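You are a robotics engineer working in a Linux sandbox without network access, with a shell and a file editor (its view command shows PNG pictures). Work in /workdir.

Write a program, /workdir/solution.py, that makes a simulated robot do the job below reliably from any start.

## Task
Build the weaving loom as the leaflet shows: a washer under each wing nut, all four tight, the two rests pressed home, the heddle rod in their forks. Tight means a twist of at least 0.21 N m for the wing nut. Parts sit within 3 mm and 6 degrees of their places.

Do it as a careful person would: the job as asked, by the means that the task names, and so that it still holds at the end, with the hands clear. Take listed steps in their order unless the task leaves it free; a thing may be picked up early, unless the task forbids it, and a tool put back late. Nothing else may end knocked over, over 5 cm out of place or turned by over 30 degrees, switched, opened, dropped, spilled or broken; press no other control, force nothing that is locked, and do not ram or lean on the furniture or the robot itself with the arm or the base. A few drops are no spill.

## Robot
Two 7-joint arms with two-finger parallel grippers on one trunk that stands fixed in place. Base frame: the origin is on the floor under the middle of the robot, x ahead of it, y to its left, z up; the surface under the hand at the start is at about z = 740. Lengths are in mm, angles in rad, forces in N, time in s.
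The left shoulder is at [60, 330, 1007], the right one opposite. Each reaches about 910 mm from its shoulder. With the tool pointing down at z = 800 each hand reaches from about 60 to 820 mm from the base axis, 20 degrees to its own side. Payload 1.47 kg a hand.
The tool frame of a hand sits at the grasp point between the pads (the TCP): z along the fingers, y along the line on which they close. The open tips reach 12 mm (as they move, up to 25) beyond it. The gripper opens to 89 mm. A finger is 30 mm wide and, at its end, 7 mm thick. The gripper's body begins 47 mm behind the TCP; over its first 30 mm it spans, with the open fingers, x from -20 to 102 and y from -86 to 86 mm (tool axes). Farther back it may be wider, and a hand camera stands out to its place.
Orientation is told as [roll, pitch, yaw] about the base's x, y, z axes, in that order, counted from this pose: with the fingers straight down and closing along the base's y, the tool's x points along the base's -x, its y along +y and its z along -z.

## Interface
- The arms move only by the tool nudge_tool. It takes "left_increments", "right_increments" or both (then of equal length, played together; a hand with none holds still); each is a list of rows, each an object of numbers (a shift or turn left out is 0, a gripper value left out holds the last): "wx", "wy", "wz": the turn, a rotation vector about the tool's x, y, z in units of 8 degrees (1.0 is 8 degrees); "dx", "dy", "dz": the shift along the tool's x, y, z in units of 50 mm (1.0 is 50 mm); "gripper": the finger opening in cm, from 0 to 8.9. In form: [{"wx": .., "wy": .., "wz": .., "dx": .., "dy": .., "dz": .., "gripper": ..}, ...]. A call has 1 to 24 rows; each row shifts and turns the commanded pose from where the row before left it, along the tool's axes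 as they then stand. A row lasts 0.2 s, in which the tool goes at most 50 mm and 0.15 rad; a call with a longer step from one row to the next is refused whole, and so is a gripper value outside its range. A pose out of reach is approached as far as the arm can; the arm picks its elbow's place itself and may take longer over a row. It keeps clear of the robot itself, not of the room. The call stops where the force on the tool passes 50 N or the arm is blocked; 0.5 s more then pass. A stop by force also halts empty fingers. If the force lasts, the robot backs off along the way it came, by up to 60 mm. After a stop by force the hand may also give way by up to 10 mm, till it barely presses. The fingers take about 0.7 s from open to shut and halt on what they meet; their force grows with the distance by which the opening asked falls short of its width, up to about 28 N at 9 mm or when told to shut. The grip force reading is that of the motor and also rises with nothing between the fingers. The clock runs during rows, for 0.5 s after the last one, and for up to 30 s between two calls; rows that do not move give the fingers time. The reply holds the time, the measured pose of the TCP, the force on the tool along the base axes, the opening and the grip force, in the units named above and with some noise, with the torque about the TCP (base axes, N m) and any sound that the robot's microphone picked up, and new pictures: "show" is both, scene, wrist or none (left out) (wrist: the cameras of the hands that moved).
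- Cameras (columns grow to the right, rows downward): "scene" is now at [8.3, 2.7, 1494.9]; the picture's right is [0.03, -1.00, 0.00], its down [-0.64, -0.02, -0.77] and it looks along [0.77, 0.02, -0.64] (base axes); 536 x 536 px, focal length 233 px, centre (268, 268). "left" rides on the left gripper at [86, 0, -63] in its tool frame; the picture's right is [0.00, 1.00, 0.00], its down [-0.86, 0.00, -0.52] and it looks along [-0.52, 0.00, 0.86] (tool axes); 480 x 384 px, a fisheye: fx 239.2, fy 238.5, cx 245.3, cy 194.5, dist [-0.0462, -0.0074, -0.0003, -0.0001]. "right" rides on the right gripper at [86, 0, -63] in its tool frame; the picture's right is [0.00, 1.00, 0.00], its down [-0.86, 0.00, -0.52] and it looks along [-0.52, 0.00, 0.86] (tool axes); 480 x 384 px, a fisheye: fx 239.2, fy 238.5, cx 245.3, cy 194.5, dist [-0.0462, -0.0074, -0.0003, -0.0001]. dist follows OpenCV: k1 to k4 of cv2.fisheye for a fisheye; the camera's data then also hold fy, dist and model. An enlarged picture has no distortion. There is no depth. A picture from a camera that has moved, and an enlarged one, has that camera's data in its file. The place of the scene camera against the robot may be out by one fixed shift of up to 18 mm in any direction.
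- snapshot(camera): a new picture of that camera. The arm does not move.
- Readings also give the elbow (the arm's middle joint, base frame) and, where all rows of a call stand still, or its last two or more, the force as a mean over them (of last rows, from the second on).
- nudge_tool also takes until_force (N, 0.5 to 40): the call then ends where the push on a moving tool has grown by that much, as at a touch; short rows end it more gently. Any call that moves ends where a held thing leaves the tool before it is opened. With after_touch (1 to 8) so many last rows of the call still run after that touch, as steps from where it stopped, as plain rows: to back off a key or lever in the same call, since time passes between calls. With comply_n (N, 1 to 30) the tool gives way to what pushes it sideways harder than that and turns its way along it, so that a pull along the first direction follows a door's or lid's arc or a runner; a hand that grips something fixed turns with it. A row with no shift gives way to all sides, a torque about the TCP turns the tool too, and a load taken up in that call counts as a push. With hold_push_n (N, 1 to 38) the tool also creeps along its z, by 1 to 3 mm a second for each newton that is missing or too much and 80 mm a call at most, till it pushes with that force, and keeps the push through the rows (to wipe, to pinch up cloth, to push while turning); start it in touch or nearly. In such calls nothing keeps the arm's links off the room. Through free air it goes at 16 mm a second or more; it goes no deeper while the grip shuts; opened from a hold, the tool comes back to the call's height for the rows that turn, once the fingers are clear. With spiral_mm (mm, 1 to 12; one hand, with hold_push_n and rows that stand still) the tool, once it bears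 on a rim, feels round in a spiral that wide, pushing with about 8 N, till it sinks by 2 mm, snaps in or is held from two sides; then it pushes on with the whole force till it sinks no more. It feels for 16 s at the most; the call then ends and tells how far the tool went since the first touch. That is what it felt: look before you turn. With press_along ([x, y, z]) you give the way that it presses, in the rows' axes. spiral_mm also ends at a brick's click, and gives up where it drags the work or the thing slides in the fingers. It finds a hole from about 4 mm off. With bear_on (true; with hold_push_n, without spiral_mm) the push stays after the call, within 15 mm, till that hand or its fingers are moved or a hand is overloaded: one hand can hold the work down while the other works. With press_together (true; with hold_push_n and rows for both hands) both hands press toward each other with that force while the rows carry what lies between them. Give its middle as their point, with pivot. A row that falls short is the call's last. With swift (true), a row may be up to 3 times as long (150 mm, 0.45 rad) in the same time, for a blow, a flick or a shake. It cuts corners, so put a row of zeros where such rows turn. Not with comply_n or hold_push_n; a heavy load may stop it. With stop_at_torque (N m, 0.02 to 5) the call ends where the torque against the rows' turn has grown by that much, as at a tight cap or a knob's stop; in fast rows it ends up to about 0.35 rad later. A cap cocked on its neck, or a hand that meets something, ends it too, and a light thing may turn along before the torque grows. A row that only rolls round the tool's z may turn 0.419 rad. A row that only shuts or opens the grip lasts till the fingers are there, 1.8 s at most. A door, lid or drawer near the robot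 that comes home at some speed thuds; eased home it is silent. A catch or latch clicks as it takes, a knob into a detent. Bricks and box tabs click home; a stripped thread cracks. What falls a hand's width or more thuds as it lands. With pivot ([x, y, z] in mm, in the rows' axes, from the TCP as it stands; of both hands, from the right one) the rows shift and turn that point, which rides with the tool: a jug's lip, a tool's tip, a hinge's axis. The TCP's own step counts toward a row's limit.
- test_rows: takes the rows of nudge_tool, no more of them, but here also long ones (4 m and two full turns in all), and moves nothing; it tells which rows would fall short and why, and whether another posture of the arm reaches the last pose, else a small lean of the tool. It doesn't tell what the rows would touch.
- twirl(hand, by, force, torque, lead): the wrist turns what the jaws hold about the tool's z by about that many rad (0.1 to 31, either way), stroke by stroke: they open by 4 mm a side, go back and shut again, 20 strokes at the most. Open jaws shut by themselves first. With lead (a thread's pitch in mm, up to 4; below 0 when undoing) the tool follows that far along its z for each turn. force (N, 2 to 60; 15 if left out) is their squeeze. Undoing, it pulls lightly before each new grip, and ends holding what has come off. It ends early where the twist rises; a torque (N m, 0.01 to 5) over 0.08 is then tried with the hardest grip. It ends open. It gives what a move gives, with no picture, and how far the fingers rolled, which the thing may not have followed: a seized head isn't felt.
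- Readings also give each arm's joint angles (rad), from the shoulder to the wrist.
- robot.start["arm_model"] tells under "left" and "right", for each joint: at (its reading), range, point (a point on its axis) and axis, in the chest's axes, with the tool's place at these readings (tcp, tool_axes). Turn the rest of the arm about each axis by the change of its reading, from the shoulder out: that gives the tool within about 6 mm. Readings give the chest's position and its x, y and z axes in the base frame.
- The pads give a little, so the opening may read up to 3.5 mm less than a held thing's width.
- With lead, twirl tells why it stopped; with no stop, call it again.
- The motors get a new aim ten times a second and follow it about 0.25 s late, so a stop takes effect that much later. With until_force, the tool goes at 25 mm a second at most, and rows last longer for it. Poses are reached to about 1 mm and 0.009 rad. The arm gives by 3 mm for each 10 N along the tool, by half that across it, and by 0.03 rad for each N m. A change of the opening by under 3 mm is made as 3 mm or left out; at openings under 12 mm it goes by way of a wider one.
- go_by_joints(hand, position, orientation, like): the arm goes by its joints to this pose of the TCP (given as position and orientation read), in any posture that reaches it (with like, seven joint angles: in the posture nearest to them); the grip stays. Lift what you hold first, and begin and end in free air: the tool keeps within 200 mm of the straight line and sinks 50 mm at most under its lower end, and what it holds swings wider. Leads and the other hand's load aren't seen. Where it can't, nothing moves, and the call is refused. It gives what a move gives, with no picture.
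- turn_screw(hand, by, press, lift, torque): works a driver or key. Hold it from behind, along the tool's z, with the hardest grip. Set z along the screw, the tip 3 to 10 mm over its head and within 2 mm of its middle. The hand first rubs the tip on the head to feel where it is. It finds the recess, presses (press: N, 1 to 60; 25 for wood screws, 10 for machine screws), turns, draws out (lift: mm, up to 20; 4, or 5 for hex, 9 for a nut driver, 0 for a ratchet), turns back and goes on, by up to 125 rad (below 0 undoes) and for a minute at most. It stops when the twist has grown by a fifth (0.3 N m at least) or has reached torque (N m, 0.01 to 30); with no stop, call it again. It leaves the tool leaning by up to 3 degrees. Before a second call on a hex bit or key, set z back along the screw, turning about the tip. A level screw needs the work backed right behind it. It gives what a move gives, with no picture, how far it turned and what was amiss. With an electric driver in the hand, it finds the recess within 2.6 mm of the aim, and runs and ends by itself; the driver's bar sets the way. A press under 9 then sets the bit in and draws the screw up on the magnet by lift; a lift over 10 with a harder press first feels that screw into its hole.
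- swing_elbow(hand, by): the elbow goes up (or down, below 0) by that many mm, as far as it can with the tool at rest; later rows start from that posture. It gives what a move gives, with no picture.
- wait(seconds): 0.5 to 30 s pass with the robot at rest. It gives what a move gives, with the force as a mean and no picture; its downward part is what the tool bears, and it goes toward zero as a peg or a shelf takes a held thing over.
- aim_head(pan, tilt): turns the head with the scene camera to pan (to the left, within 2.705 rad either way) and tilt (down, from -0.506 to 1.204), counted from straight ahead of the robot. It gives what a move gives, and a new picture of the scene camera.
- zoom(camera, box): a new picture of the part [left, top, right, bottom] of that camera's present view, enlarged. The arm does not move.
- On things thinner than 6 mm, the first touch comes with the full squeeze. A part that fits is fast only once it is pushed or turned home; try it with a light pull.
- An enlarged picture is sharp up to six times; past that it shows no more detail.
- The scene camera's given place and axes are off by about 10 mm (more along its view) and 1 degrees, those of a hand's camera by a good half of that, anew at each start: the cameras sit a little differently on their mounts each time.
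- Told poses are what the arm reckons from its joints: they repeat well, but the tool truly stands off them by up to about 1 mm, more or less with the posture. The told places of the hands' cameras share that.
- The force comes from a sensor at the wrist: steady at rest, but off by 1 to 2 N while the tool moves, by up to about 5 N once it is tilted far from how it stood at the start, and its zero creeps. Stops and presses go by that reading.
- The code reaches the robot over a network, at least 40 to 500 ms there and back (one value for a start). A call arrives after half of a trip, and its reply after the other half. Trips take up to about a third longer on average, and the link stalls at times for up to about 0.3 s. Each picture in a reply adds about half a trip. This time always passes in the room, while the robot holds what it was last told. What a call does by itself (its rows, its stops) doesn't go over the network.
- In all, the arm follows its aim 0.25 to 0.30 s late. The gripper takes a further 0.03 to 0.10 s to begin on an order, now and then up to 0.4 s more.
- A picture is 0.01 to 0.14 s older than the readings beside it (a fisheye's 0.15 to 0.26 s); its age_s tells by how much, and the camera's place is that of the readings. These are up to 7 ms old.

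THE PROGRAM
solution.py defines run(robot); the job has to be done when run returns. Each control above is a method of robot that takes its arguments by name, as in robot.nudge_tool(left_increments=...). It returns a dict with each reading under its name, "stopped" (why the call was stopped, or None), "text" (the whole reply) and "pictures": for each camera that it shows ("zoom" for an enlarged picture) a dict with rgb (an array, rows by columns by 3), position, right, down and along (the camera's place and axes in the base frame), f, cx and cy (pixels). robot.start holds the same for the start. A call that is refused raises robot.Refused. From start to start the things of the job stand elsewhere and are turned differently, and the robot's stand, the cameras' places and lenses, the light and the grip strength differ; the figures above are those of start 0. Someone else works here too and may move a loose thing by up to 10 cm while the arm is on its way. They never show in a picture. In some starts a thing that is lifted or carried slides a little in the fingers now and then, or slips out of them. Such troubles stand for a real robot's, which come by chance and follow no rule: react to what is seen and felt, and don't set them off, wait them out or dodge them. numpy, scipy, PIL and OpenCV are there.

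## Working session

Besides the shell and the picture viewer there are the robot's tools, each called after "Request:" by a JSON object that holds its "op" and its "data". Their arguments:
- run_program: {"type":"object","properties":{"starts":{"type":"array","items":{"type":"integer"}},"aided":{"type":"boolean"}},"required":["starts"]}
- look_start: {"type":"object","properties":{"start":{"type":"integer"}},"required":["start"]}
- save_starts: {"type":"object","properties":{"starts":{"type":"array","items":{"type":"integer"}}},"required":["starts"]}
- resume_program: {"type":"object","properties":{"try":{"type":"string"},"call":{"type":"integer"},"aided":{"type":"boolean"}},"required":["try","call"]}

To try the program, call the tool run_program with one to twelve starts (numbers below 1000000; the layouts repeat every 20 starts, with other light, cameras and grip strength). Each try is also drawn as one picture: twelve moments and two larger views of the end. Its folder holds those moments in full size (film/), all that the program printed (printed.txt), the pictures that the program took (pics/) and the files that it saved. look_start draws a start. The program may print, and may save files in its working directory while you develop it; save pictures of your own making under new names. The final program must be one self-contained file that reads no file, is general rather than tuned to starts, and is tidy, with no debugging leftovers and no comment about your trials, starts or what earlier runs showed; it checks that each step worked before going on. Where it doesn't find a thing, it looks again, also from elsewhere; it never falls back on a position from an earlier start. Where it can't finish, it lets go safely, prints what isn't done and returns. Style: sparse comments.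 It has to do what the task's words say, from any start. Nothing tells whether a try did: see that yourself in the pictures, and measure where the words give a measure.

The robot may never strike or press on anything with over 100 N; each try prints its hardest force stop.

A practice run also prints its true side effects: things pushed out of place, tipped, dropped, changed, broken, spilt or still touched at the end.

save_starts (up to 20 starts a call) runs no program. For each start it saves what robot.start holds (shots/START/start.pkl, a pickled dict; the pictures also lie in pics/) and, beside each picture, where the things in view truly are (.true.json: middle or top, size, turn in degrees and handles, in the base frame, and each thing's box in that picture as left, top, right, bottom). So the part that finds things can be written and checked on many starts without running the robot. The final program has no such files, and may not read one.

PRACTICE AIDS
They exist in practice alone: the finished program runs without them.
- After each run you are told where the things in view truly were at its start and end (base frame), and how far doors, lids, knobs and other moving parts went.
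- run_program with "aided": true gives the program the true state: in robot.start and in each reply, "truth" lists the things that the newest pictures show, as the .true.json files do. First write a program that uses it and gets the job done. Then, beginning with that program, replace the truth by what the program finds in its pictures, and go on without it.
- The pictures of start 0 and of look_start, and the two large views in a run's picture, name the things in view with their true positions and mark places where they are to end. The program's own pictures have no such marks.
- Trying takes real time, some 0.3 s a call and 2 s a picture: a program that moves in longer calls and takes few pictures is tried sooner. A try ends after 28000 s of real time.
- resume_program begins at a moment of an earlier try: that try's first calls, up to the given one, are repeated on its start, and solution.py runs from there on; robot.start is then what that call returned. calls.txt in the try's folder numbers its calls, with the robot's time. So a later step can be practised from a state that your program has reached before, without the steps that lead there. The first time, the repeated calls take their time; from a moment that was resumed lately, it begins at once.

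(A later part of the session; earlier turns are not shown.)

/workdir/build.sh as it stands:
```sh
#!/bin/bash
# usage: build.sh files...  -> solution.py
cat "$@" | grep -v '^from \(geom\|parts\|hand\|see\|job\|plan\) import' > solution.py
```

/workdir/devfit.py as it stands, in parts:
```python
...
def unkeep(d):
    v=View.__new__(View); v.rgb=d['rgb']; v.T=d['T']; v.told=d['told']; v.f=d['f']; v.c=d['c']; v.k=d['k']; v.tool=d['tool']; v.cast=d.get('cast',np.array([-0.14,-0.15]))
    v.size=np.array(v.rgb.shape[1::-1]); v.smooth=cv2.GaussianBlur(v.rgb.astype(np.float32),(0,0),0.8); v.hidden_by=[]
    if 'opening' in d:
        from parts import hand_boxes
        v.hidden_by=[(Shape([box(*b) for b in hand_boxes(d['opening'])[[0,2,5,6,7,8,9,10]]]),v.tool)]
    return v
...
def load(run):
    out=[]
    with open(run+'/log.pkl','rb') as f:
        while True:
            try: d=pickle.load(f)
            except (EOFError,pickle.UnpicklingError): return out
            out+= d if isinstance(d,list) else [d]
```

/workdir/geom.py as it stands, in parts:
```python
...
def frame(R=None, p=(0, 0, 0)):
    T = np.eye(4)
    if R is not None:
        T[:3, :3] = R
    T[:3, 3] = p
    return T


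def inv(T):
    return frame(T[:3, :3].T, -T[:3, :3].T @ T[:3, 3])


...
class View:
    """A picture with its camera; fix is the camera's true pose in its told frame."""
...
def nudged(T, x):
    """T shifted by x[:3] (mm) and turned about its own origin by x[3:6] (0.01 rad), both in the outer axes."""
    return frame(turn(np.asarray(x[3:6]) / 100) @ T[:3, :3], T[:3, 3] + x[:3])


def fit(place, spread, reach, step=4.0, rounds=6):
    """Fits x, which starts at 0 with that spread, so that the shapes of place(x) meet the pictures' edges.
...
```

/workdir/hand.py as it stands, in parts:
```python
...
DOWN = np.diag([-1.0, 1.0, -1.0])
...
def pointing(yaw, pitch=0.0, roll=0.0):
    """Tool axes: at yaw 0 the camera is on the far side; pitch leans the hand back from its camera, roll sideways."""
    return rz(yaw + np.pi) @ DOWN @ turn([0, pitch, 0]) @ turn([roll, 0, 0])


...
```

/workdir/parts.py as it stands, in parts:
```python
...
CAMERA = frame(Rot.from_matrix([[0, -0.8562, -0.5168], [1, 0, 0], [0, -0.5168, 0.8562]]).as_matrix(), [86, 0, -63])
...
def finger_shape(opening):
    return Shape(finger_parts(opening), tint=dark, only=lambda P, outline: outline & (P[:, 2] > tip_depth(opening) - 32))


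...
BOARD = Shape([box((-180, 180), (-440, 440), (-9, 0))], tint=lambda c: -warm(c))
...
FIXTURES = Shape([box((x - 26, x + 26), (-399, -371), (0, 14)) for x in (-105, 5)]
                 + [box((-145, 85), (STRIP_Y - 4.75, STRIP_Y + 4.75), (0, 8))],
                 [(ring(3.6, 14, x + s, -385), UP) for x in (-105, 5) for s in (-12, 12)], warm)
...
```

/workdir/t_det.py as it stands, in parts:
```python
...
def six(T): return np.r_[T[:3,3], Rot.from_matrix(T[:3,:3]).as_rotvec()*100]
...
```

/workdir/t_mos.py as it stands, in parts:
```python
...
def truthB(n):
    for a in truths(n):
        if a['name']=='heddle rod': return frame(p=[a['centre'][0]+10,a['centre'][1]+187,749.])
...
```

```bash
cd /workdir && cat dev.py prog.py t_det.py t_mos.py devfit.py
```

```text
import pickle, os, time, traceback
np.set_printoptions(precision=2, suppress=True, linewidth=200)
_LOG = open('dev.log', 'w')
_PKL = open('log.pkl', 'wb')
def say(*a):
    print(*a, file=_LOG, flush=True)
def keep(tag, view, **more):
    pickle.dump(dict(tag=tag, rgb=view.rgb, T=view.T, told=view.told, f=view.f, c=view.c, k=view.k, cast=view.cast, tool=getattr(view,'tool',None), **more), _PKL); _PKL.flush()
START = int(os.getcwd().split('start')[-1].split('_')[0]) if 'start' in os.getcwd() else -1
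def six(T):
    return np.r_[T[:3,3], Rot.from_matrix(T[:3,:3]).as_rotvec()*100]
def true_board(robot):
    t = [t for t in robot.start['truth'] if t['name']=='heddle rod'][0]['centre']
    return frame(p=[t[0]+10, t[1]+187, 749.])
def eye_pose(target, yaw, pitch, dist, up=0.15):
    R = pointing(yaw, pitch); Rc = R @ CAMERA[:3,:3]
    return frame(R, np.array(target,float) - dist*unit(Rc@[0,-up,1]) - R@CAMERA[:3,3])
def truth_of(robot, name, near):
    c=[t for t in robot.start['truth'] if t['name']==name]
    return min(c,key=lambda t: np.linalg.norm(np.array(t['centre'])[:2]-near[:2]))
def low_point(T, opening):
    return apply(T, np.vstack(finger_parts(opening)))[:,2].min()
def rep(h, tag, r=None):
    say(tag, 't', h.state['time_s'], 'pos', h.pose[:3,3], 'aim', h.aim[:3,3], 'w', h.opening, 'gf', h.reading('grip_force'), 'F', h.reading('wrist_force'), 'M', h.reading('ft_torque'), '' if r is None else r['stopped'])
def run(robot):
    try: main(robot)
    except Exception: say(traceback.format_exc())
def main(robot):
    say(os.getcwd())
    st = dict(robot.start); L, R = Hand(robot, st, 'left'), Hand(robot, st, 'right')
    for h in (L,R):
        met=h.calibrate(); say(h.name,met,six(h.fix),st['time_s'])
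        for v,s in h.finger_views: keep('finger '+h.name,v,w=s.V[:,1].max())
    B=true_board(robot)
    for h in (L,R):
        s=h.side
        h.jump(frame(pointing(0,0.2),[540,70+s*250,1070])); h.grip(89)
        keep('snap '+h.name,h.snapshot(),opening=h.opening)
        for x in (-290,-70,110):
            for y in (110,330,520):
                keep('tile '+h.name,h.look(apply(B,[x,s*y,0]),125),opening=h.opening)
        P=apply(B,[-70,s*350,0])
        h.jump(eye_pose(P,s*2.2,0.0,260,0.25))
        for x,y in ((-110,s*340),(90,s*340)): keep('side '+h.name,h.look(apply(B,[x,y,0]),130),opening=h.opening)
        h.jump(frame(pointing(0),[400,s*480,1000]))
    say(st['time_s'])
from t_mos import *
from bench import *
import hand as H, time
NAMES={'loom rail':rail,'warp beam':beam,'steel washer':washer,'heddle rod':rod,'heddle rest':rest,'wing nut':nut}
def setup(n,run='012'):
    L=load(f'runs/{run}_start{n}')
    V={h:{k:[unkeep(d) for d in L if d['tag']==k+' '+h] for k in ('snap','tile','side','finger')} for h in ('left','right')}
    for h in V:
        V[h]['snap'][0].cast=np.zeros(2)
    b=Bench([V[h]['snap'][0] for h in V]); out=[b.board[:2,3]-truthB(n)[:2,3]]
    for h in V:
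        c=b.cast(V[h]['snap'][0])
        for k in V[h]:
            for v in V[h][k]: v.cast=c
        hd=H.Hand.__new__(H.Hand); W=[d['w'] for d in L if d['tag']=='finger '+h]
        hd.finger_views=[(v,finger_shape(2*(w-13.96))) for v,w in zip(V[h]['finger'],W)]
        fix0=inv(V[h]['tile'][0].told)@V[h]['tile'][0].T
        t=time.process_time()
        fix,B,met=hd.fit_mount(V[h]['tile'],fix0,b.board,8)
        if VERB:
            fix2,B2,met2=hd.fit_mount(V[h]['tile']+V[h]['side'],fix0,b.board,8)
            print(h,six(fix0),six(fix),six(fix2),six(inv(truthB(n))@B)[[0,1,5]],six(inv(truthB(n))@B2)[[0,1,5]],round(met,2),round(time.process_time()-t,1))
        for k in ('tile','side'):
            for v in V[h][k]: v.T=v.told@fix
        b.holders.T=B
    return b,V
def six(T): return np.r_[T[:3,3], Rot.from_matrix(T[:3,:3]).as_rotvec()*100]
VERB=False
if __name__=='__main__':
    VERB=len(sys.argv)>2
    for n in eval(sys.argv[1]):
        b,V=setup(n); tr=truths(n)
        if VERB: continue
        views=V['left']['tile']+V['right']['tile']; c=b.board[:2,3]
        line=f'{n}'
        for kind in (rail,beam,rod,nut,rest,washer):
            t=time.process_time()
            f=b.search(views,kind,kind.count,c-[400,560],(580,1110)); line+=f' | {kind.name} {len(f)} {time.process_time()-t:.1f}s'
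            for th in f:
                cand=[a for a in tr if NAMES.get(a['name']) is kind]
                a=min(cand,key=lambda a:np.linalg.norm(th.middle-a['centre'])); d=np.linalg.norm(th.middle-a['centre'])
                dt=np.degrees(np.arccos(th.T[2,2]))-a['tilt'] if kind is not rod else 0
                if d>2.5 or abs(dt)>5: line+=f' [{d:.0f}mm {dt:.0f}deg {a["centre"]}]'
        print(line,flush=True)
        pickle.dump((b.board,[(t.kind.name,t.T) for t in b.things[1:]]),open(f'tmp/world{n%20}.pkl','wb'))
from devfit import *
from see import *
import json,sys
def truths(n):
    out=[]
    for m in [n%20]+[k for k in (20,21,40,1007) if k%20==n%20]:
      for cam in ('scene','right','left'):
        for a in json.load(open(f'shots/{m}/pics/000_{cam}.true.json'))['things']:
            if not any(b['name']==a['name'] and np.linalg.norm(np.subtract(a['centre'],b['centre']))<6 for b in out): out.append(a)
    return out
def truthB(n):
    for a in truths(n):
        if a['name']=='heddle rod': return frame(p=[a['centre'][0]+10,a['centre'][1]+187,749.])
def mosaic(views,xs,ys,z):
    P=np.stack(np.meshgrid(xs,ys,indexing='ij')+[np.full((len(xs),len(ys)),z)] if False else list(np.meshgrid(xs,ys,indexing='ij'))+[np.full((len(xs),len(ys)),z)],-1)
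    out=np.zeros(P.shape[:2]+(3,),np.float32); best=np.zeros(P.shape[:2])
    for v in views:
        uv=v.project(P); q=v.inside(uv)*(1.3-np.abs(uv/240-1).max(-1))/np.linalg.norm(P-v.T[:3,3],axis=-1)**4
        m=q>best; out[m]=sample(v.smooth,uv)[m]; best[m]=q[m]
    return out
if __name__=='__main__':
    ims=[];ims2=[]
    for n in range(100,110):
        L=load(f'runs/012_start{n}'); B=truthB(n)
        vs=[unkeep(d) for d in L if d['tag'].startswith('tile')]
        M=mosaic(vs,B[0,3]+np.arange(190,-330,-1.8),B[1,3]+np.arange(560,-570,-1.8),757.)
        ims.append(M.astype(np.uint8))
        l=np.log(M+6); a=l[...,0]-l[...,1]; b=l[...,1]-l[...,2]
        ims2.append(np.clip(np.stack([128+a*300,128+b*120,128-(a+b)*150],-1),0,255).astype(np.uint8))
    tile(ims,3,'tmp/a.png'); tile(ims2,3,'tmp/b.png')
from geom import *
import pickle
from scipy.optimize import least_squares
def p6(x): return frame(turn(np.array(x[3:6])/100), x[:3])
def draw(view, items, sc=2, step=3):
    im=cv2.resize(view.rgb,None,fx=sc,fy=sc,interpolation=cv2.INTER_CUBIC).copy()
    for shape,T in items:
        e,t,P,uv,n,o=edge_points(view,shape,T,step)
        for q,oo in zip(uv,o):
            q=np.round((q+0.5)*sc-0.5).astype(int); cv2.circle(im,tuple(int(a) for a in q),0 if sc<2 else 1,(255,0,0) if oo else (0,255,0),-1)
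    return im
def tile(ims,nc,name):
    h=max(i.shape[0] for i in ims); w=max(i.shape[1] for i in ims)
    W=np.zeros((h*((len(ims)+nc-1)//nc),w*nc,3),np.uint8)
    for k,i in enumerate(ims): W[k//nc*h:k//nc*h+i.shape[0],k%nc*w:k%nc*w+i.shape[1]]=i
    cv2.imwrite(name,W[...,::-1])
def bundle(views, x0, scene, reaches=(12,8,5,3,2,2), prior=None, verbose=True, creases=True, step=5, keep=None):
    """scene(x, full) -> (list of cam poses, list of (Shape or V, T, view idx list or None, tint))"""
    x=np.array(x0,float); x0=x.copy()
    for reach in reaches:
        cams,items=scene(x,True); obs=[]
        for vi,v in enumerate(views):
            v.T=cams[vi]
            for k,(shape,T,vs,tint) in enumerate(items):
                if vs is not None and vi not in vs: continue
                e,t,P,uv,n,o=edge_points(v,shape,T,step,creases)
                if len(e)<3: continue
                d,w=find_edges(v,uv,n,o,reach,tint)
                g=w>0
                if keep is not None: g&=keep(vi,k,P,o)
                obs.append((vi,k,shape.E[e[g]],t[g],(uv+d[:,None]*n)[g],n[g],w[g]))
        def res(x,split=False):
            cams,items=scene(x,False); out=[]
            for vi,k,E,t,q,n,w in obs:
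                V,T=items[k][:2]
                if isinstance(V,Shape): V=V.V
                P=V[E[:,0]]+t[:,None]*(V[E[:,1]]-V[E[:,0]])
                out.append(((views[vi].pixels(apply(inv(cams[vi])@T,P))-q)*n).sum(1)*(1 if split else w))
            if split: return out
            if prior is not None: out.append((x-x0)/prior)
            return np.concatenate(out)
        n_pr=0 if prior is None else len(x)
        for it in range(4):
            r=res(x); J=np.stack([(res(x+1e-3*e)-r)/1e-3 for e in np.eye(len(x))],1) if it==0 else J
            W=1/(1+(r/(reach/4))**2)
            if n_pr: W[-n_pr:]=1
            H=J.T@(W[:,None]*J)
            x=x-np.linalg.solve(H+1e-6*np.eye(len(x)),J.T@(W*r))
        bundle.sd=np.sqrt(np.diag(np.linalg.inv(H+1e-6*np.eye(len(x)))))*0.3
        r=np.concatenate(res(x,True))
        if verbose: print(reach,len(r),'med',np.median(abs(r)).round(3),'inl',(abs(r)<1).mean().round(2))
    cams,items=scene(x,True)
    for v,c in zip(views,cams): v.T=c
    return x,items
def warm(c): return np.log((c[...,0]+8)/(c[...,2]+8))
def unkeep(d):
    v=View.__new__(View); v.rgb=d['rgb']; v.T=d['T']; v.told=d['told']; v.f=d['f']; v.c=d['c']; v.k=d['k']; v.tool=d['tool']; v.cast=d.get('cast',np.array([-0.14,-0.15]))
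    v.size=np.array(v.rgb.shape[1::-1]); v.smooth=cv2.GaussianBlur(v.rgb.astype(np.float32),(0,0),0.8); v.hidden_by=[]
    if 'opening' in d:
        from parts import hand_boxes
        v.hidden_by=[(Shape([box(*b) for b in hand_boxes(d['opening'])[[0,2,5,6,7,8,9,10]]]),v.tool)]
    return v
np.set_printoptions(precision=2,suppress=True,linewidth=170)

def load(run):
    out=[]
    with open(run+'/log.pkl','rb') as f:
        while True:
            try: d=pickle.load(f)
            except (EOFError,pickle.UnpicklingError): return out
            out+= d if isinstance(d,list) else [d]
```

```bash
cd /workdir && sed -i 's/geom\\|parts/geom\\|bench\\|parts/' build.sh && cat build.sh && timeout 550 python3 t_det.py "range(100,110)"
```

```text
#!/bin/bash
# usage: build.sh files...  -> solution.py
cat "$@" | grep -v '^from \(geom\|bench\|parts\|hand\|see\|job\|plan\) import' > solution.py
100 | rail 2 1.8s | beam 2 1.5s [4mm 3deg [659.0, 385.0, 761.0]] | heddle rod 1 1.0s | wing nut 4 3.7s [1mm -17deg [691.0, -229.0, 754.0]] [3mm -136deg [627.0, -329.0, 748.0]] | rest 2 3.0s | washer 4 3.0s [60mm 0deg [689.0, -125.0, 758.0]]
101 | rail 2 1.6s [3mm 0deg [505.0, 141.0, 773.0]] [3mm 1deg [700.0, 263.0, 773.0]] | beam 2 1.5s | heddle rod 1 0.8s | wing nut 4 3.2s [5mm -47deg [564.0, -120.0, 754.0]] [5mm -45deg [539.0, -165.0, 754.0]] | rest 2 2.3s | washer 4 2.3s
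102 | rail 2 1.5s [6mm 1deg [510.0, 265.0, 773.0]] [3mm 0deg [703.0, 205.0, 773.0]] | beam 2 1.4s [3mm 1deg [539.0, 526.0, 761.0]] | heddle rod 1 0.8s [4mm 0deg [629.0, -17.0, 760.0]] | wing nut 4 3.1s [3mm -1deg [648.0, -246.0, 754.0]] [4mm -0deg [734.0, -144.0, 754.0]] [4mm -1deg [574.0, -143.0, 754.0]] [3mm 2deg [505.0, -239.0, 755.0]] | rest 2 2.4s [4mm -1deg [569.0, -253.0, 757.0]] [3mm -1deg [719.0, -219.0, 757.0]] | washer 4 2.7s [4mm 0deg [639.0, -75.0, 758.0]] [4mm 0deg [579.0, -75.0, 758.0]] [4mm 0deg [519.0, -75.0, 758.0]] [64mm 0deg [639.0, -75.0, 758.0]]
103 | rail 2 1.7s [5mm 0deg [766.0, 282.0, 773.0]] [5mm 1deg [570.0, 215.0, 773.0]] | beam 2 1.5s [4mm 1deg [659.0, 435.0, 761.0]] [4mm 1deg [702.0, 522.0, 761.0]] | heddle rod 1 0.9s | wing nut 4 3.2s [2mm -6deg [727.0, -259.0, 754.0]] [4mm 10deg [618.0, -292.0, 746.0]] | rest 2 2.1s | washer 4 2.4s [61mm 0deg [569.0, -75.0, 758.0]] [181mm 0deg [569.0, -75.0, 758.0]] [121mm 0deg [569.0, -75.0, 758.0]]
104 | rail 2 1.0s [8mm 1deg [691.0, 200.0, 773.0]] [3mm 0deg [544.0, 170.0, 773.0]] | beam 2 1.4s [5mm 2deg [548.0, 437.0, 761.0]] [5mm 0deg [647.0, 590.0, 761.0]] | heddle rod 1 0.8s | wing nut 4 3.1s [2mm -12deg [508.0, -262.0, 754.0]] | rest 2 2.2s | washer 4 2.7s [62mm 0deg [639.0, -75.0, 758.0]]
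105 | rail 2 1.5s | beam 2 1.4s [3mm 2deg [659.0, 385.0, 761.0]] | heddle rod 1 0.8s | wing nut 4 3.0s | rest 2 2.3s | washer 4 3.0s [121mm 0deg [629.0, -125.0, 758.0]] [61mm 0deg [629.0, -125.0, 758.0]]
106 | rail 2 1.1s [5mm 5deg [639.0, 265.0, 773.0]] [5mm 0deg [542.0, 125.0, 773.0]] | beam 2 0.9s [5mm 0deg [651.0, 317.0, 761.0]] [5mm 0deg [583.0, 472.0, 761.0]] | heddle rod 1 0.5s | wing nut 4 2.3s | rest 2 1.7s | washer 4 1.8s [62mm 0deg [639.0, -175.0, 758.0]]
107 | rail 2 1.1s | beam 2 1.0s [3mm 1deg [655.0, 586.0, 761.0]] | heddle rod 1 0.6s | wing nut 4 2.3s [2mm -23deg [706.0, -233.0, 754.0]] [2mm 11deg [746.0, -116.0, 755.0]] | rest 2 1.7s [19mm 64deg [607.0, -235.0, 774.0]] [4mm -5deg [608.0, -267.0, 757.0]] | washer 4 1.9s [61mm 0deg [639.0, -75.0, 758.0]]
108 | rail 2 1.1s [6mm 0deg [647.0, 184.0, 773.0]] [5mm 1deg [468.0, 23.0, 773.0]] | beam 2 0.9s [6mm 2deg [609.0, 285.0, 761.0]] [6mm 0deg [580.0, 398.0, 761.0]] | heddle rod 1 0.6s | wing nut 4 2.4s | rest 1 1.4s | washer 4 1.9s [61mm 0deg [639.0, -225.0, 758.0]]
109 | rail 2 1.5s [7mm 0deg [812.0, 152.0, 773.0]] [3mm 0deg [530.0, 43.0, 773.0]] | beam 2 1.2s [3mm 1deg [659.0, 335.0, 761.0]] [3mm 0deg [637.0, 491.0, 761.0]] | heddle rod 1 0.9s | wing nut 4 3.1s [144mm -19deg [648.0, -216.0, 754.0]] [4mm -6deg [693.0, -347.0, 754.0]] | rest 2 2.5s | washer 4 2.2s [63mm 0deg [689.0, -175.0, 758.0]] [3mm 0deg [689.0, -175.0, 758.0]]
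```

View /workdir/start0/pics/000_scene.png

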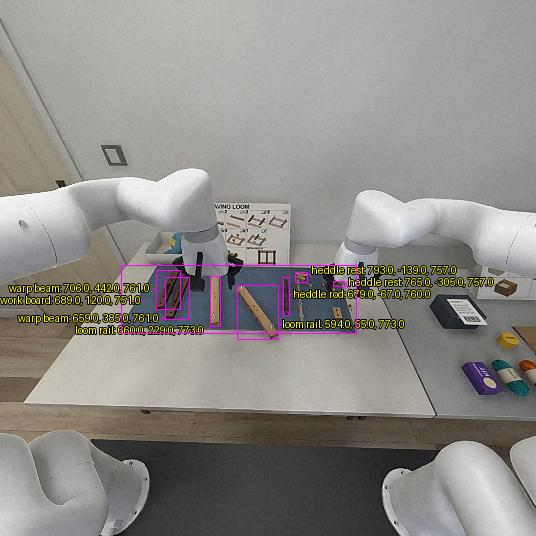

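```bash
cd /workdir && cat > t_cal.py <<'EOF'
from t_det import *
import copy
def go(n):
    L=load(f'runs/012_start{n}'); B=truthB(n)
    for h in ('left','right'):
        V={k:[unkeep(d) for d in L if d['tag']==k+' '+h] for k in ('tile','side','finger')}
        W=[d['w'] for d in L if d['tag']=='finger '+h]
        fv=[(v,finger_shape(2*(w-13.96))) for v,w in zip(V['finger'],W)]
        fix=inv(V['tile'][0].told)@V['tile'][0].T
        allv=V['tile']+V['side']+V['finger']; f0=[v.f.copy() for v in allv]
        def place(x):
            s=np.diag([1+x[6]/100,1+x[6]/100,1,1])
            to=s@inv(nudged(fix,x))
            items=[(v,sh,v.T@to@inv(CAMERA)) for v,sh in fv]
            for k,o in (('tile',7),('side',13)):
                for v in V[k]:
                    err=v.tool@nudged(np.eye(4),x[o:o+6])@inv(v.tool)
                    items+=[(v,sh,v.T@to@inv(v.told)@err@B) for sh in (BOARD,FIXTURES)]
            return items
        x,met=fit(place,[8,8,8,1,1,1,2]+[.5,.5,.5,.15,.15,.15]*2,8,rounds=7)
        print(n,h[0],six(fix),'d',x[:6],'f',x[6].round(2),'err',x[7:13],x[13:],round(met,2))
for n in range(100,106): go(n)
EOF
python3 t_cal.py
```

```text
100 l [ 5.04  6.67  7.05  0.23 -0.57 -0.92] d [ 0.09 -0.2   0.46 -0.22 -0.07  0.06] f -0.41 err [ 0.62 -0.43  1.38  0.09 -0.03 -0.05] [ 0.74  0.47 -0.3  -0.07  0.05 -0.04] 0.99
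100 r [-1.94 -0.7  -5.4  -0.18 -1.39 -0.7 ] d [ 0.13 -0.44 -0.11 -0.43 -0.09  0.05] f 0.23 err [ 0.13 -0.97  0.33  0.08  0.09 -0.12] [-0.13  0.41  0.45 -0.09 -0.05  0.11] 0.85
101 l [-2.32  2.5  11.49 -1.02  0.2  -0.61] d [ 0.47  0.33  0.16  0.38 -0.34  0.3 ] f -0.4 err [ 0.45  0.34  0.16  0.24  0.07 -0.16] [-0.71  0.22  0.26 -0.07 -0.12 -0.15] 0.99
101 r [-0.09 -5.06 -4.94 -0.34 -0.58  0.79] d [-0.28  0.97 -0.66  0.88  0.19 -0.11] f 0.14 err [-0.04  0.74  0.78  0.01 -0.04 -0.04] [ 0.37 -0.15  0.57 -0.01 -0.01  0.09] 0.84
102 l [-6.01  0.69  8.39  1.29  0.38  0.33] d [-0.03 -0.01  0.43 -0.01  0.02 -0.01] f -0.49 err [0.8  0.07 1.14 0.06 0.09 0.05] [-0.11  0.39 -0.11 -0.06 -0.09 -0.03] 0.93
102 r [ 9.86  1.33 -1.33 -0.7  -0.21  0.29] d [-0.43 -0.    0.41  0.02  0.34 -0.14] f -0.51 err [ 0.15 -0.46  0.8   0.15 -0.16  0.08] [-0.    0.4   0.51 -0.17  0.15  0.13] 0.87
103 l [ -6.74   5.36 -13.64  -0.08  -1.04   0.59] d [ 0.01  0.62  1.35  0.53 -0.01  0.04] f -1.47 err [ 1.07 -0.11  1.38 -0.07 -0.11  0.07] [ 0.06 -0.22  0.83  0.14  0.07 -0.13] 0.98
103 r [-0.99  2.73  6.92 -0.31 -0.03  0.79] d [-0.07 -0.06  0.02 -0.07  0.03 -0.1 ] f 0.0 err [-0.34  1.03  0.23 -0.19 -0.15  0.04] [ 0.52 -0.83  0.07  0.09  0.16  0.12] 0.85
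104 l [ 3.81  0.75 -2.26  0.54 -0.28 -0.04] d [-0.03 -0.13  0.55 -0.13  0.04  0.05] f -0.52 err [0.66 0.05 1.29 0.14 0.09 0.02] [ 0.2   0.56 -0.37 -0.1  -0.08 -0.06] 0.84
104 r [ 2.82  3.04  1.95  0.79 -0.52 -0.05] d [-0.08 -0.22  0.04 -0.23  0.09  0.05] f 0.01 err [ 0.64 -0.23  0.52  0.05  0.05 -0.02] [-1.04 -0.34  0.01  0.03 -0.03 -0.03] 0.87
105 l [-4.88  6.19  9.33 -0.07  0.05 -1.09] d [ 0.22 -0.12  0.44 -0.13 -0.2   0.06] f -0.46 err [ 0.48  0.11  1.19 -0.    0.04 -0.01] [ 0.31  0.24 -0.26 -0.03 -0.03 -0.03] 0.94
105 r [-2.42  4.09 15.68  0.66  0.41  0.2 ] d [-0.07 -0.18 -0.23 -0.22  0.06 -0.02] f 0.35 err [ 0.3  -0.07  0.61 -0.1   0.09 -0.04] [ 0.22 -0.72  0.11  0.1  -0.05  0.09] 0.92
```

```bash
cd /workdir && cat > /tmp/t.py <<'EOF'
import sys; sys.path.insert(0,'/workdir')
from hand import *
import pickle
np.set_printoptions(precision=2,suppress=True,linewidth=170)
for n in (0,1,2,3,4,5,21,1007):
    s=pickle.load(open(f'shots/{n}/start.pkl','rb'))
    for h in ('left','right'):
        P=frame(Rot.from_euler('xyz', s[h+'_orientation']).as_matrix() @ DOWN, s[h+'_position'])
        v=View(s['pictures'][h]); d=inv(P@CAMERA)@v.told
        print(n,h,d[:3,3],Rot.from_matrix(d[:3,:3]).as_rotvec()*100,v.f,v.c)
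EOF
python3 /tmp/t.py
```

```text
0 left [ 0.39 -0.74  0.84] [ 0.   -0.06  0.09] [239.2 238.5] [244.8 194. ]
0 right [ 0.45  0.21 -0.34] [-0.01 -0.05 -0.02] [239.2 238.5] [244.8 194. ]
1 left [-0.3  -0.05  0.67] [ 0.06 -0.07  0.11] [239.2 238.5] [244.8 194. ]
1 right [-0.23  0.35 -0.34] [ 0.1  -0.11  0.25] [239.2 238.5] [244.8 194. ]
2 left [ 0.17 -0.98  0.46] [-0.07  0.01  0.03] [239.2 238.5] [244.8 194. ]
2 right [ 0.5   0.   -0.58] [-0.19  0.05  0.04] [239.2 238.5] [244.8 194. ]
3 left [-0.56 -0.87 10.92] [-0.05  0.12  0.04] [239.2 238.5] [244.8 194. ]
3 right [-0.3  -0.17 -0.69] [-0.03 -0.    0.02] [239.2 238.5] [244.8 194. ]
4 left [-0.24 -1.13  0.72] [ 0.03 -0.   -0.05] [239.2 238.5] [244.8 194. ]
4 right [ 0.25 -0.54 -0.99] [ 0.16 -0.02  0.12] [239.2 238.5] [244.8 194. ]
5 left [-0.5  -0.86  0.65] [-0.14  0.02 -0.12] [239.2 238.5] [244.8 194. ]
5 right [-0.6  -0.26 -0.74] [-0.11  0.06 -0.01] [239.2 238.5] [244.8 194. ]
21 left [ 0.27 -0.04  1.03] [ 0.08 -0.07 -0.  ] [239.2 238.5] [244.8 194. ]
21 right [-0.07  0.51 -0.31] [0.08 0.05 0.14] [239.2 238.5] [244.8 194. ]
1007 left [-0.2  -0.88  0.29] [-0.01  0.1   0.03] [239.2 238.5] [244.8 194. ]
1007 right [-0.13 -0.44 -0.62] [-0.08  0.03  0.11] [239.2 238.5] [244.8 194. ]
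```

```bash
cd /workdir && ls runs/012_start103 runs/012_start103/pics | head -40; head -12 runs/012_start103/calls.txt | cut -c1-260; cat > /tmp/t.py <<'EOF'
import sys; sys.path.insert(0,'/workdir')
from t_det import *
from hand import *
for n in range(100,110):
    L=load(f'runs/012_start{n}')
    for h,s in (('left',1),('right',-1)):
        d=[d for d in L if d['tag']=='finger '+h][0]
        G=frame(pointing(-s * np.pi / 2, 0.85), [370, 400 * s, 880])
        a=six(inv(G@CAMERA)@d['told'])
        d=[d for d in L if d['tag']=='tile '+h][0]
        G=frame(pointing(0,0.2),[540,70+s*250,1070])
        print(n,h,a,six(inv(G@CAMERA)@d['told']))
EOF
python3 /tmp/t.py; cat shots/3/pics/000_left.json; python3 -c "
import pickle;s=pickle.load(open('/workdir/shots/3/start.pkl','rb'));print(s['text'][:1500] if 'text' in s else s.keys())"
```

```text
runs/012_start103:
calls.txt
dev.log
film
film.png
log.pkl
pics
printed.txt
solution.py

runs/012_start103/pics:
000_left.json
000_left.png
000_right.json
000_right.png
000_scene.json
000_scene.png
003_zoom.json
003_zoom.png
006_zoom.json
006_zoom.png
008_zoom.json
008_zoom.png
012_zoom.json
012_zoom.png
014_zoom.json
014_zoom.png
016_zoom.json
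016_zoom.png
021_left.json
021_left.png
022_zoom.json
022_zoom.png
023_zoom.json
023_zoom.png
024_zoom.json
024_zoom.png
025_zoom.json
025_zoom.png
026_zoom.json
1 2.1 s go_by_joints
2 3.1 s nudge_tool
3 3.4 s zoom
4 5.0 s nudge_tool
5 5.3 s zoom
6 7.2 s nudge_tool
7 7.5 s zoom
8 15.2 s go_by_joints
9 16.2 s nudge_tool
10 16.5 s zoom
11 18.1 s nudge_tool
12 18.4 s zoom
100 left [ 0.6   0.89  1.07 -0.02 -0.3  -0.22] [ 0.2  -0.6   0.99 -0.07  0.28  0.22]
100 right [-0.5  -0.22 -0.47  0.14  0.07 -0.22] [-0.2   0.51 -0.63 -0.02  0.29  0.11]
101 left [ 0.4  -0.21  0.58  0.14  0.07  0.45] [ 0.1  -1.26  1.07 -0.51  0.09  0.06]
101 right [-0.4   0.6  -0.83  0.06 -0.05  0.08] [ 0.2   0.31 -0.07 -0.19  0.15 -0.01]
102 left [-0.2   0.9   0.44 -0.11 -0.19 -0.19] [-0.1  -1.22  0.34 -0.28  0.06 -0.06]
102 right [ 0.4  -0.66 -0.54 -0.13 -0.16 -0.13] [-0.2   0.2  -0.64 -0.08 -0.03 -0.35]
103 left [-0.4   0.11  2.89  0.18  0.29  0.1 ] [ 0.4  -0.31  2.57 -0.04  0.03  0.19]
103 right [ 0.1   0.12 -0.37 -0.36 -0.09  0.34] [ 0.6   0.61 -0.6   0.13  0.15  0.16]
104 left [-0.5   0.2   0.55 -0.26  0.37 -0.17] [-0.2  -0.52  0.48 -0.1   0.09 -0.02]
104 right [ 0.3  -1.05 -0.41 -0.4  -0.14 -0.21] [-0.5  -0.3  -1.03 -0.15  0.04 -0.39]
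105 left [-0.1   0.1   1.22  0.08  0.44  0.17] [ 0.1   0.01  0.78 -0.09  0.09  0.18]
105 right [-0.7  -0.34 -0.85 -0.39  0.    0.17] [-0.2   0.35 -0.48 -0.31  0.1  -0.28]
106 left [-0.3  -0.16  1.4   0.    0.    0.02] [ 0.4  -1.51  0.56 -0.32 -0.21  0.5 ]
106 right [ 0.3  -0.64 -0.12 -0.34 -0.24 -0.01] [ 0.   -0.78 -0.88 -0.44  0.06  0.1 ]
107 left [ 0.3   0.92  1.16  0.02  0.29 -0.15] [-0.1   0.32  1.1   0.03 -0.12  0.1 ]
107 right [-0.2   0.19 -0.81  0.19  0.03 -0.09] [-0.1  -0.01 -0.08 -0.21  0.1  -0.36]
108 left [-0.1   0.71  0.5  -0.04  0.28  0.22] [-0.1  -0.24  0.58 -0.01 -0.22 -0.2 ]
108 right [-0.4  -1.37 -0.1   0.12  0.07 -0.07] [-0.9  -0.6  -0.5   0.01  0.35  0.03]
109 left [-0.3   0.65  0.31  0.04  0.18 -0.24] [-0.3  -0.87  0.57 -0.06  0.31 -0.27]
109 right [ 0.   -0.25 -0.56 -0.04  0.41  0.02] [-0.3  -0.82 -0.47  0.01  0.33 -0.24]
{"position": [273.0, 167.6, 1154.6], "right": [-0.0033, 1.0, 0.0012], "down": [0.8559, 0.0021, 0.5172], "along": [0.5172, 0.0027, -0.8559], "f": 239.2, "cx": 245.3, "cy": 194.5, "fy": 238.5, "dist": [-0.0462, -0.0074, -0.0003, -0.0001], "model": "fisheye", "age_s": 0.214}time_s: 0.0
left_position: [354.1, 168.4, 1101.4]
left_orientation: [0.0, 0.0, 0.003]
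left_wrist_force: [0.0, 0.0, 0.0]
left_ft_torque: [0.0, 0.0, 0.0]
left_gripper_width: 88.8
left_grip_force: 0.1
left_joint angles: [1.025, -0.52, -0.379, 2.101, -0.185, 1.532, -2.438]
left_elbow: [23.0, 428.0, 1285.1]
right_position: [438.2, -149.2, 1020.3]
right_orientation: [0.0, 0.0, 0.0]
right_wrist_force: [0.0, 0.0, 0.0]
right_ft_torque: [0.0, 0.0, 0.0]
right_gripper_width: 88.8
right_grip_force: 0.0
right_joint angles: [1.454, -0.333, -0.887, 2.089, -0.269, 1.278, -2.468]
right_elbow: [92.9, -399.2, 1294.8]
chest position: [0.1, -0.1, 1006.8]
chest axes: [[1.0, 0.0004, 0.0], [-0.0004, 1.0, 0.0], [0.0, 0.0, 1.0]]
head pan, tilt: [0.103, 0.864]
```

```bash
cd /workdir && cat runs/012_start103/pics/000_left.json; echo; cat runs/012_start103/pics/003_zoom.json; echo;  cat runs/012_start103/printed.txt | head; cat runs/012_start103/dev.log; cat > /tmp/t.py <<'EOF'
import sys; sys.path.insert(0,'/workdir')
from hand import *
import pickle
np.set_printoptions(precision=2,suppress=True,linewidth=170)
for n in list(range(22))+[40,1007]:
    s=pickle.load(open(f'shots/{n}/start.pkl','rb')); o=[]
    for h in ('left','right'):
        P=frame(Rot.from_euler('xyz', s[h+'_orientation']).as_matrix() @ DOWN, s[h+'_position'])
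        v=View(s['pictures'][h]); d=inv(P@CAMERA)@v.told
        o+=[d[:3,3],Rot.from_matrix(d[:3,:3]).as_rotvec()*100]
    print(n,*o, s['left_position'])
EOF
python3 /tmp/t.py
```

```text
{"position": [326.8, 209.9, 1139.7], "right": [-0.001, 1.0, -0.0004], "down": [0.8564, 0.0011, 0.5165], "along": [0.5165, 0.0001, -0.8564], "f": 239.2, "cx": 245.3, "cy": 194.5, "fy": 238.5, "dist": [-0.0462, -0.0074, -0.0003, -0.0001], "model": "fisheye", "age_s": 0.192}
{"position": [370.4, 389.8, 983.4], "right": [-1.0, 0.0018, 0.0025], "down": [0.001, 0.9527, -0.3039], "along": [-0.0029, -0.3039, -0.9527], "f": 276.7, "cx": 240.7, "cy": 97.7, "age_s": 0.188}
/workdir/runs/012_start103
left 1.0 [ -6.74   5.36 -13.64  -0.08  -1.04   0.59] 7.2
right 0.9761092150170648 [-0.99  2.73  6.92 -0.31 -0.03  0.79] 20.0
59.8
0 [ 0.39 -0.74  0.84] [ 0.   -0.06  0.09] [ 0.45  0.21 -0.34] [-0.01 -0.05 -0.02] [439.2, 146.5, 1059.6]
1 [-0.3  -0.05  0.67] [ 0.06 -0.07  0.11] [-0.23  0.35 -0.34] [ 0.1  -0.11  0.25] [426.6, 179.2, 1052.3]
2 [ 0.17 -0.98  0.46] [-0.07  0.01  0.03] [ 0.5   0.   -0.58] [-0.19  0.05  0.04] [414.3, 207.5, 1021.7]
3 [-0.56 -0.87 10.92] [-0.05  0.12  0.04] [-0.3  -0.17 -0.69] [-0.03 -0.    0.02] [354.1, 168.4, 1101.4]
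4 [-0.24 -1.13  0.72] [ 0.03 -0.   -0.05] [ 0.25 -0.54 -0.99] [ 0.16 -0.02  0.12] [363.7, 146.5, 1090.0]
5 [-0.5  -0.86  0.65] [-0.14  0.02 -0.12] [-0.6  -0.26 -0.74] [-0.11  0.06 -0.01] [440.6, 141.8, 1038.9]
6 [-0.3  -0.91  0.74] [-0.01 -0.07 -0.01] [-0.5  -0.17 -0.69] [ 0.02  0.02 -0.1 ] [383.8, 78.2, 1053.9]
7 [ 0.49 -0.96  0.82] [-0.09 -0.18 -0.06] [ 0.27 -0.14 -0.29] [-0.11 -0.08  0.05] [417.2, 199.9, 1048.2]
8 [-0.13 -0.48  0.41] [-0.11 -0.05  0.1 ] [ 0.07 -0.17 -0.69] [-0.11 -0.19  0.17] [383.6, 79.4, 1087.7]
9 [-0.23 -0.9   0.19] [-0.08 -0.11 -0.06] [-0.04 -0.24 -0.96] [ 0.02 -0.16 -0.15] [457.8, 69.3, 1030.5]
10 [ 0.4  -0.72  0.62] [ 0.02  0.04 -0.04] [ 0.4   0.09 -0.53] [ 0.12  0.03 -0.04] [439.6, 144.6, 997.3]
11 [ 0.17 -0.44  1.04] [-0.2  -0.13  0.25] [ 0.04  0.8  -0.3 ] [-0.05 -0.01  0.26] [451.3, 103.8, 1023.4]
12 [ 0.4  -0.55  0.72] [-0.02 -0.09 -0.2 ] [ 0.43 -0.2  -0.5 ] [-0.06 -0.07 -0.08] [373.9, 116.6, 1080.4]
13 [-0.3  -0.41  0.68] [-0.19  0.01  0.1 ] [-0.3   0.26 -0.43] [-0.19  0.09  0.13] [438.6, 148.0, 1036.0]
14 [ 0.2  -0.84  1.01] [0.03 0.14 0.01] [ 0.43 -0.08  2.64] [0.13 0.14 0.05] [387.4, 57.4, 1053.6]
15 [ 0.5  -0.8   0.89] [-0.16 -0.18 -0.04] [ 0.47 -0.03 -0.72] [-0.08 -0.08 -0.03] [355.5, 163.7, 1097.1]
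16 [-0.2  -0.72  0.62] [-0.06 -0.01 -0.01] [-0.47  0.02 -0.22] [ 0.04 -0.06 -0.07] [389.3, 42.6, 1071.6]
17 [-0.3  -0.48  0.41] [-0.09 -0.03  0.07] [-0.29  0.17 -0.48] [ 0.02 -0.11  0.08] [459.2, 58.1, 1015.3]
18 [ 0.17 -0.65  0.31] [-0.05 -0.04 -0.02] [-0.53  0.1  -0.75] [ 0.03  0.08 -0.11] [447.7, 117.8, 1013.5]
19 [ 0.17 -0.57  0.91] [-0.15 -0.07  0.1 ] [-0.1   0.57 -0.36] [-0.03 -0.06 -0.07] [438.8, 146.5, 1028.7]
20 [-0.13 -0.52  0.86] [-0.03 -0.14  0.04] [ 0.23  0.32 -0.19] [-0.11 -0.13 -0.13] [431.3, 168.1, 1043.9]
21 [ 0.27 -0.04  1.03] [ 0.08 -0.07 -0.  ] [-0.07  0.51 -0.31] [0.08 0.05 0.14] [370.7, 126.0, 1091.4]
40 [-0.7  -0.59  1.16] [-0.07  0.03 -0.1 ] [-0.53  0.02 -0.81] [-0.1   0.    0.09] [363.7, 144.8, 1090.2]
1007 [-0.2  -0.88  0.29] [-0.01  0.1   0.03] [-0.13 -0.44 -0.62] [-0.08  0.03  0.11] [436.5, 153.2, 1063.7]
```

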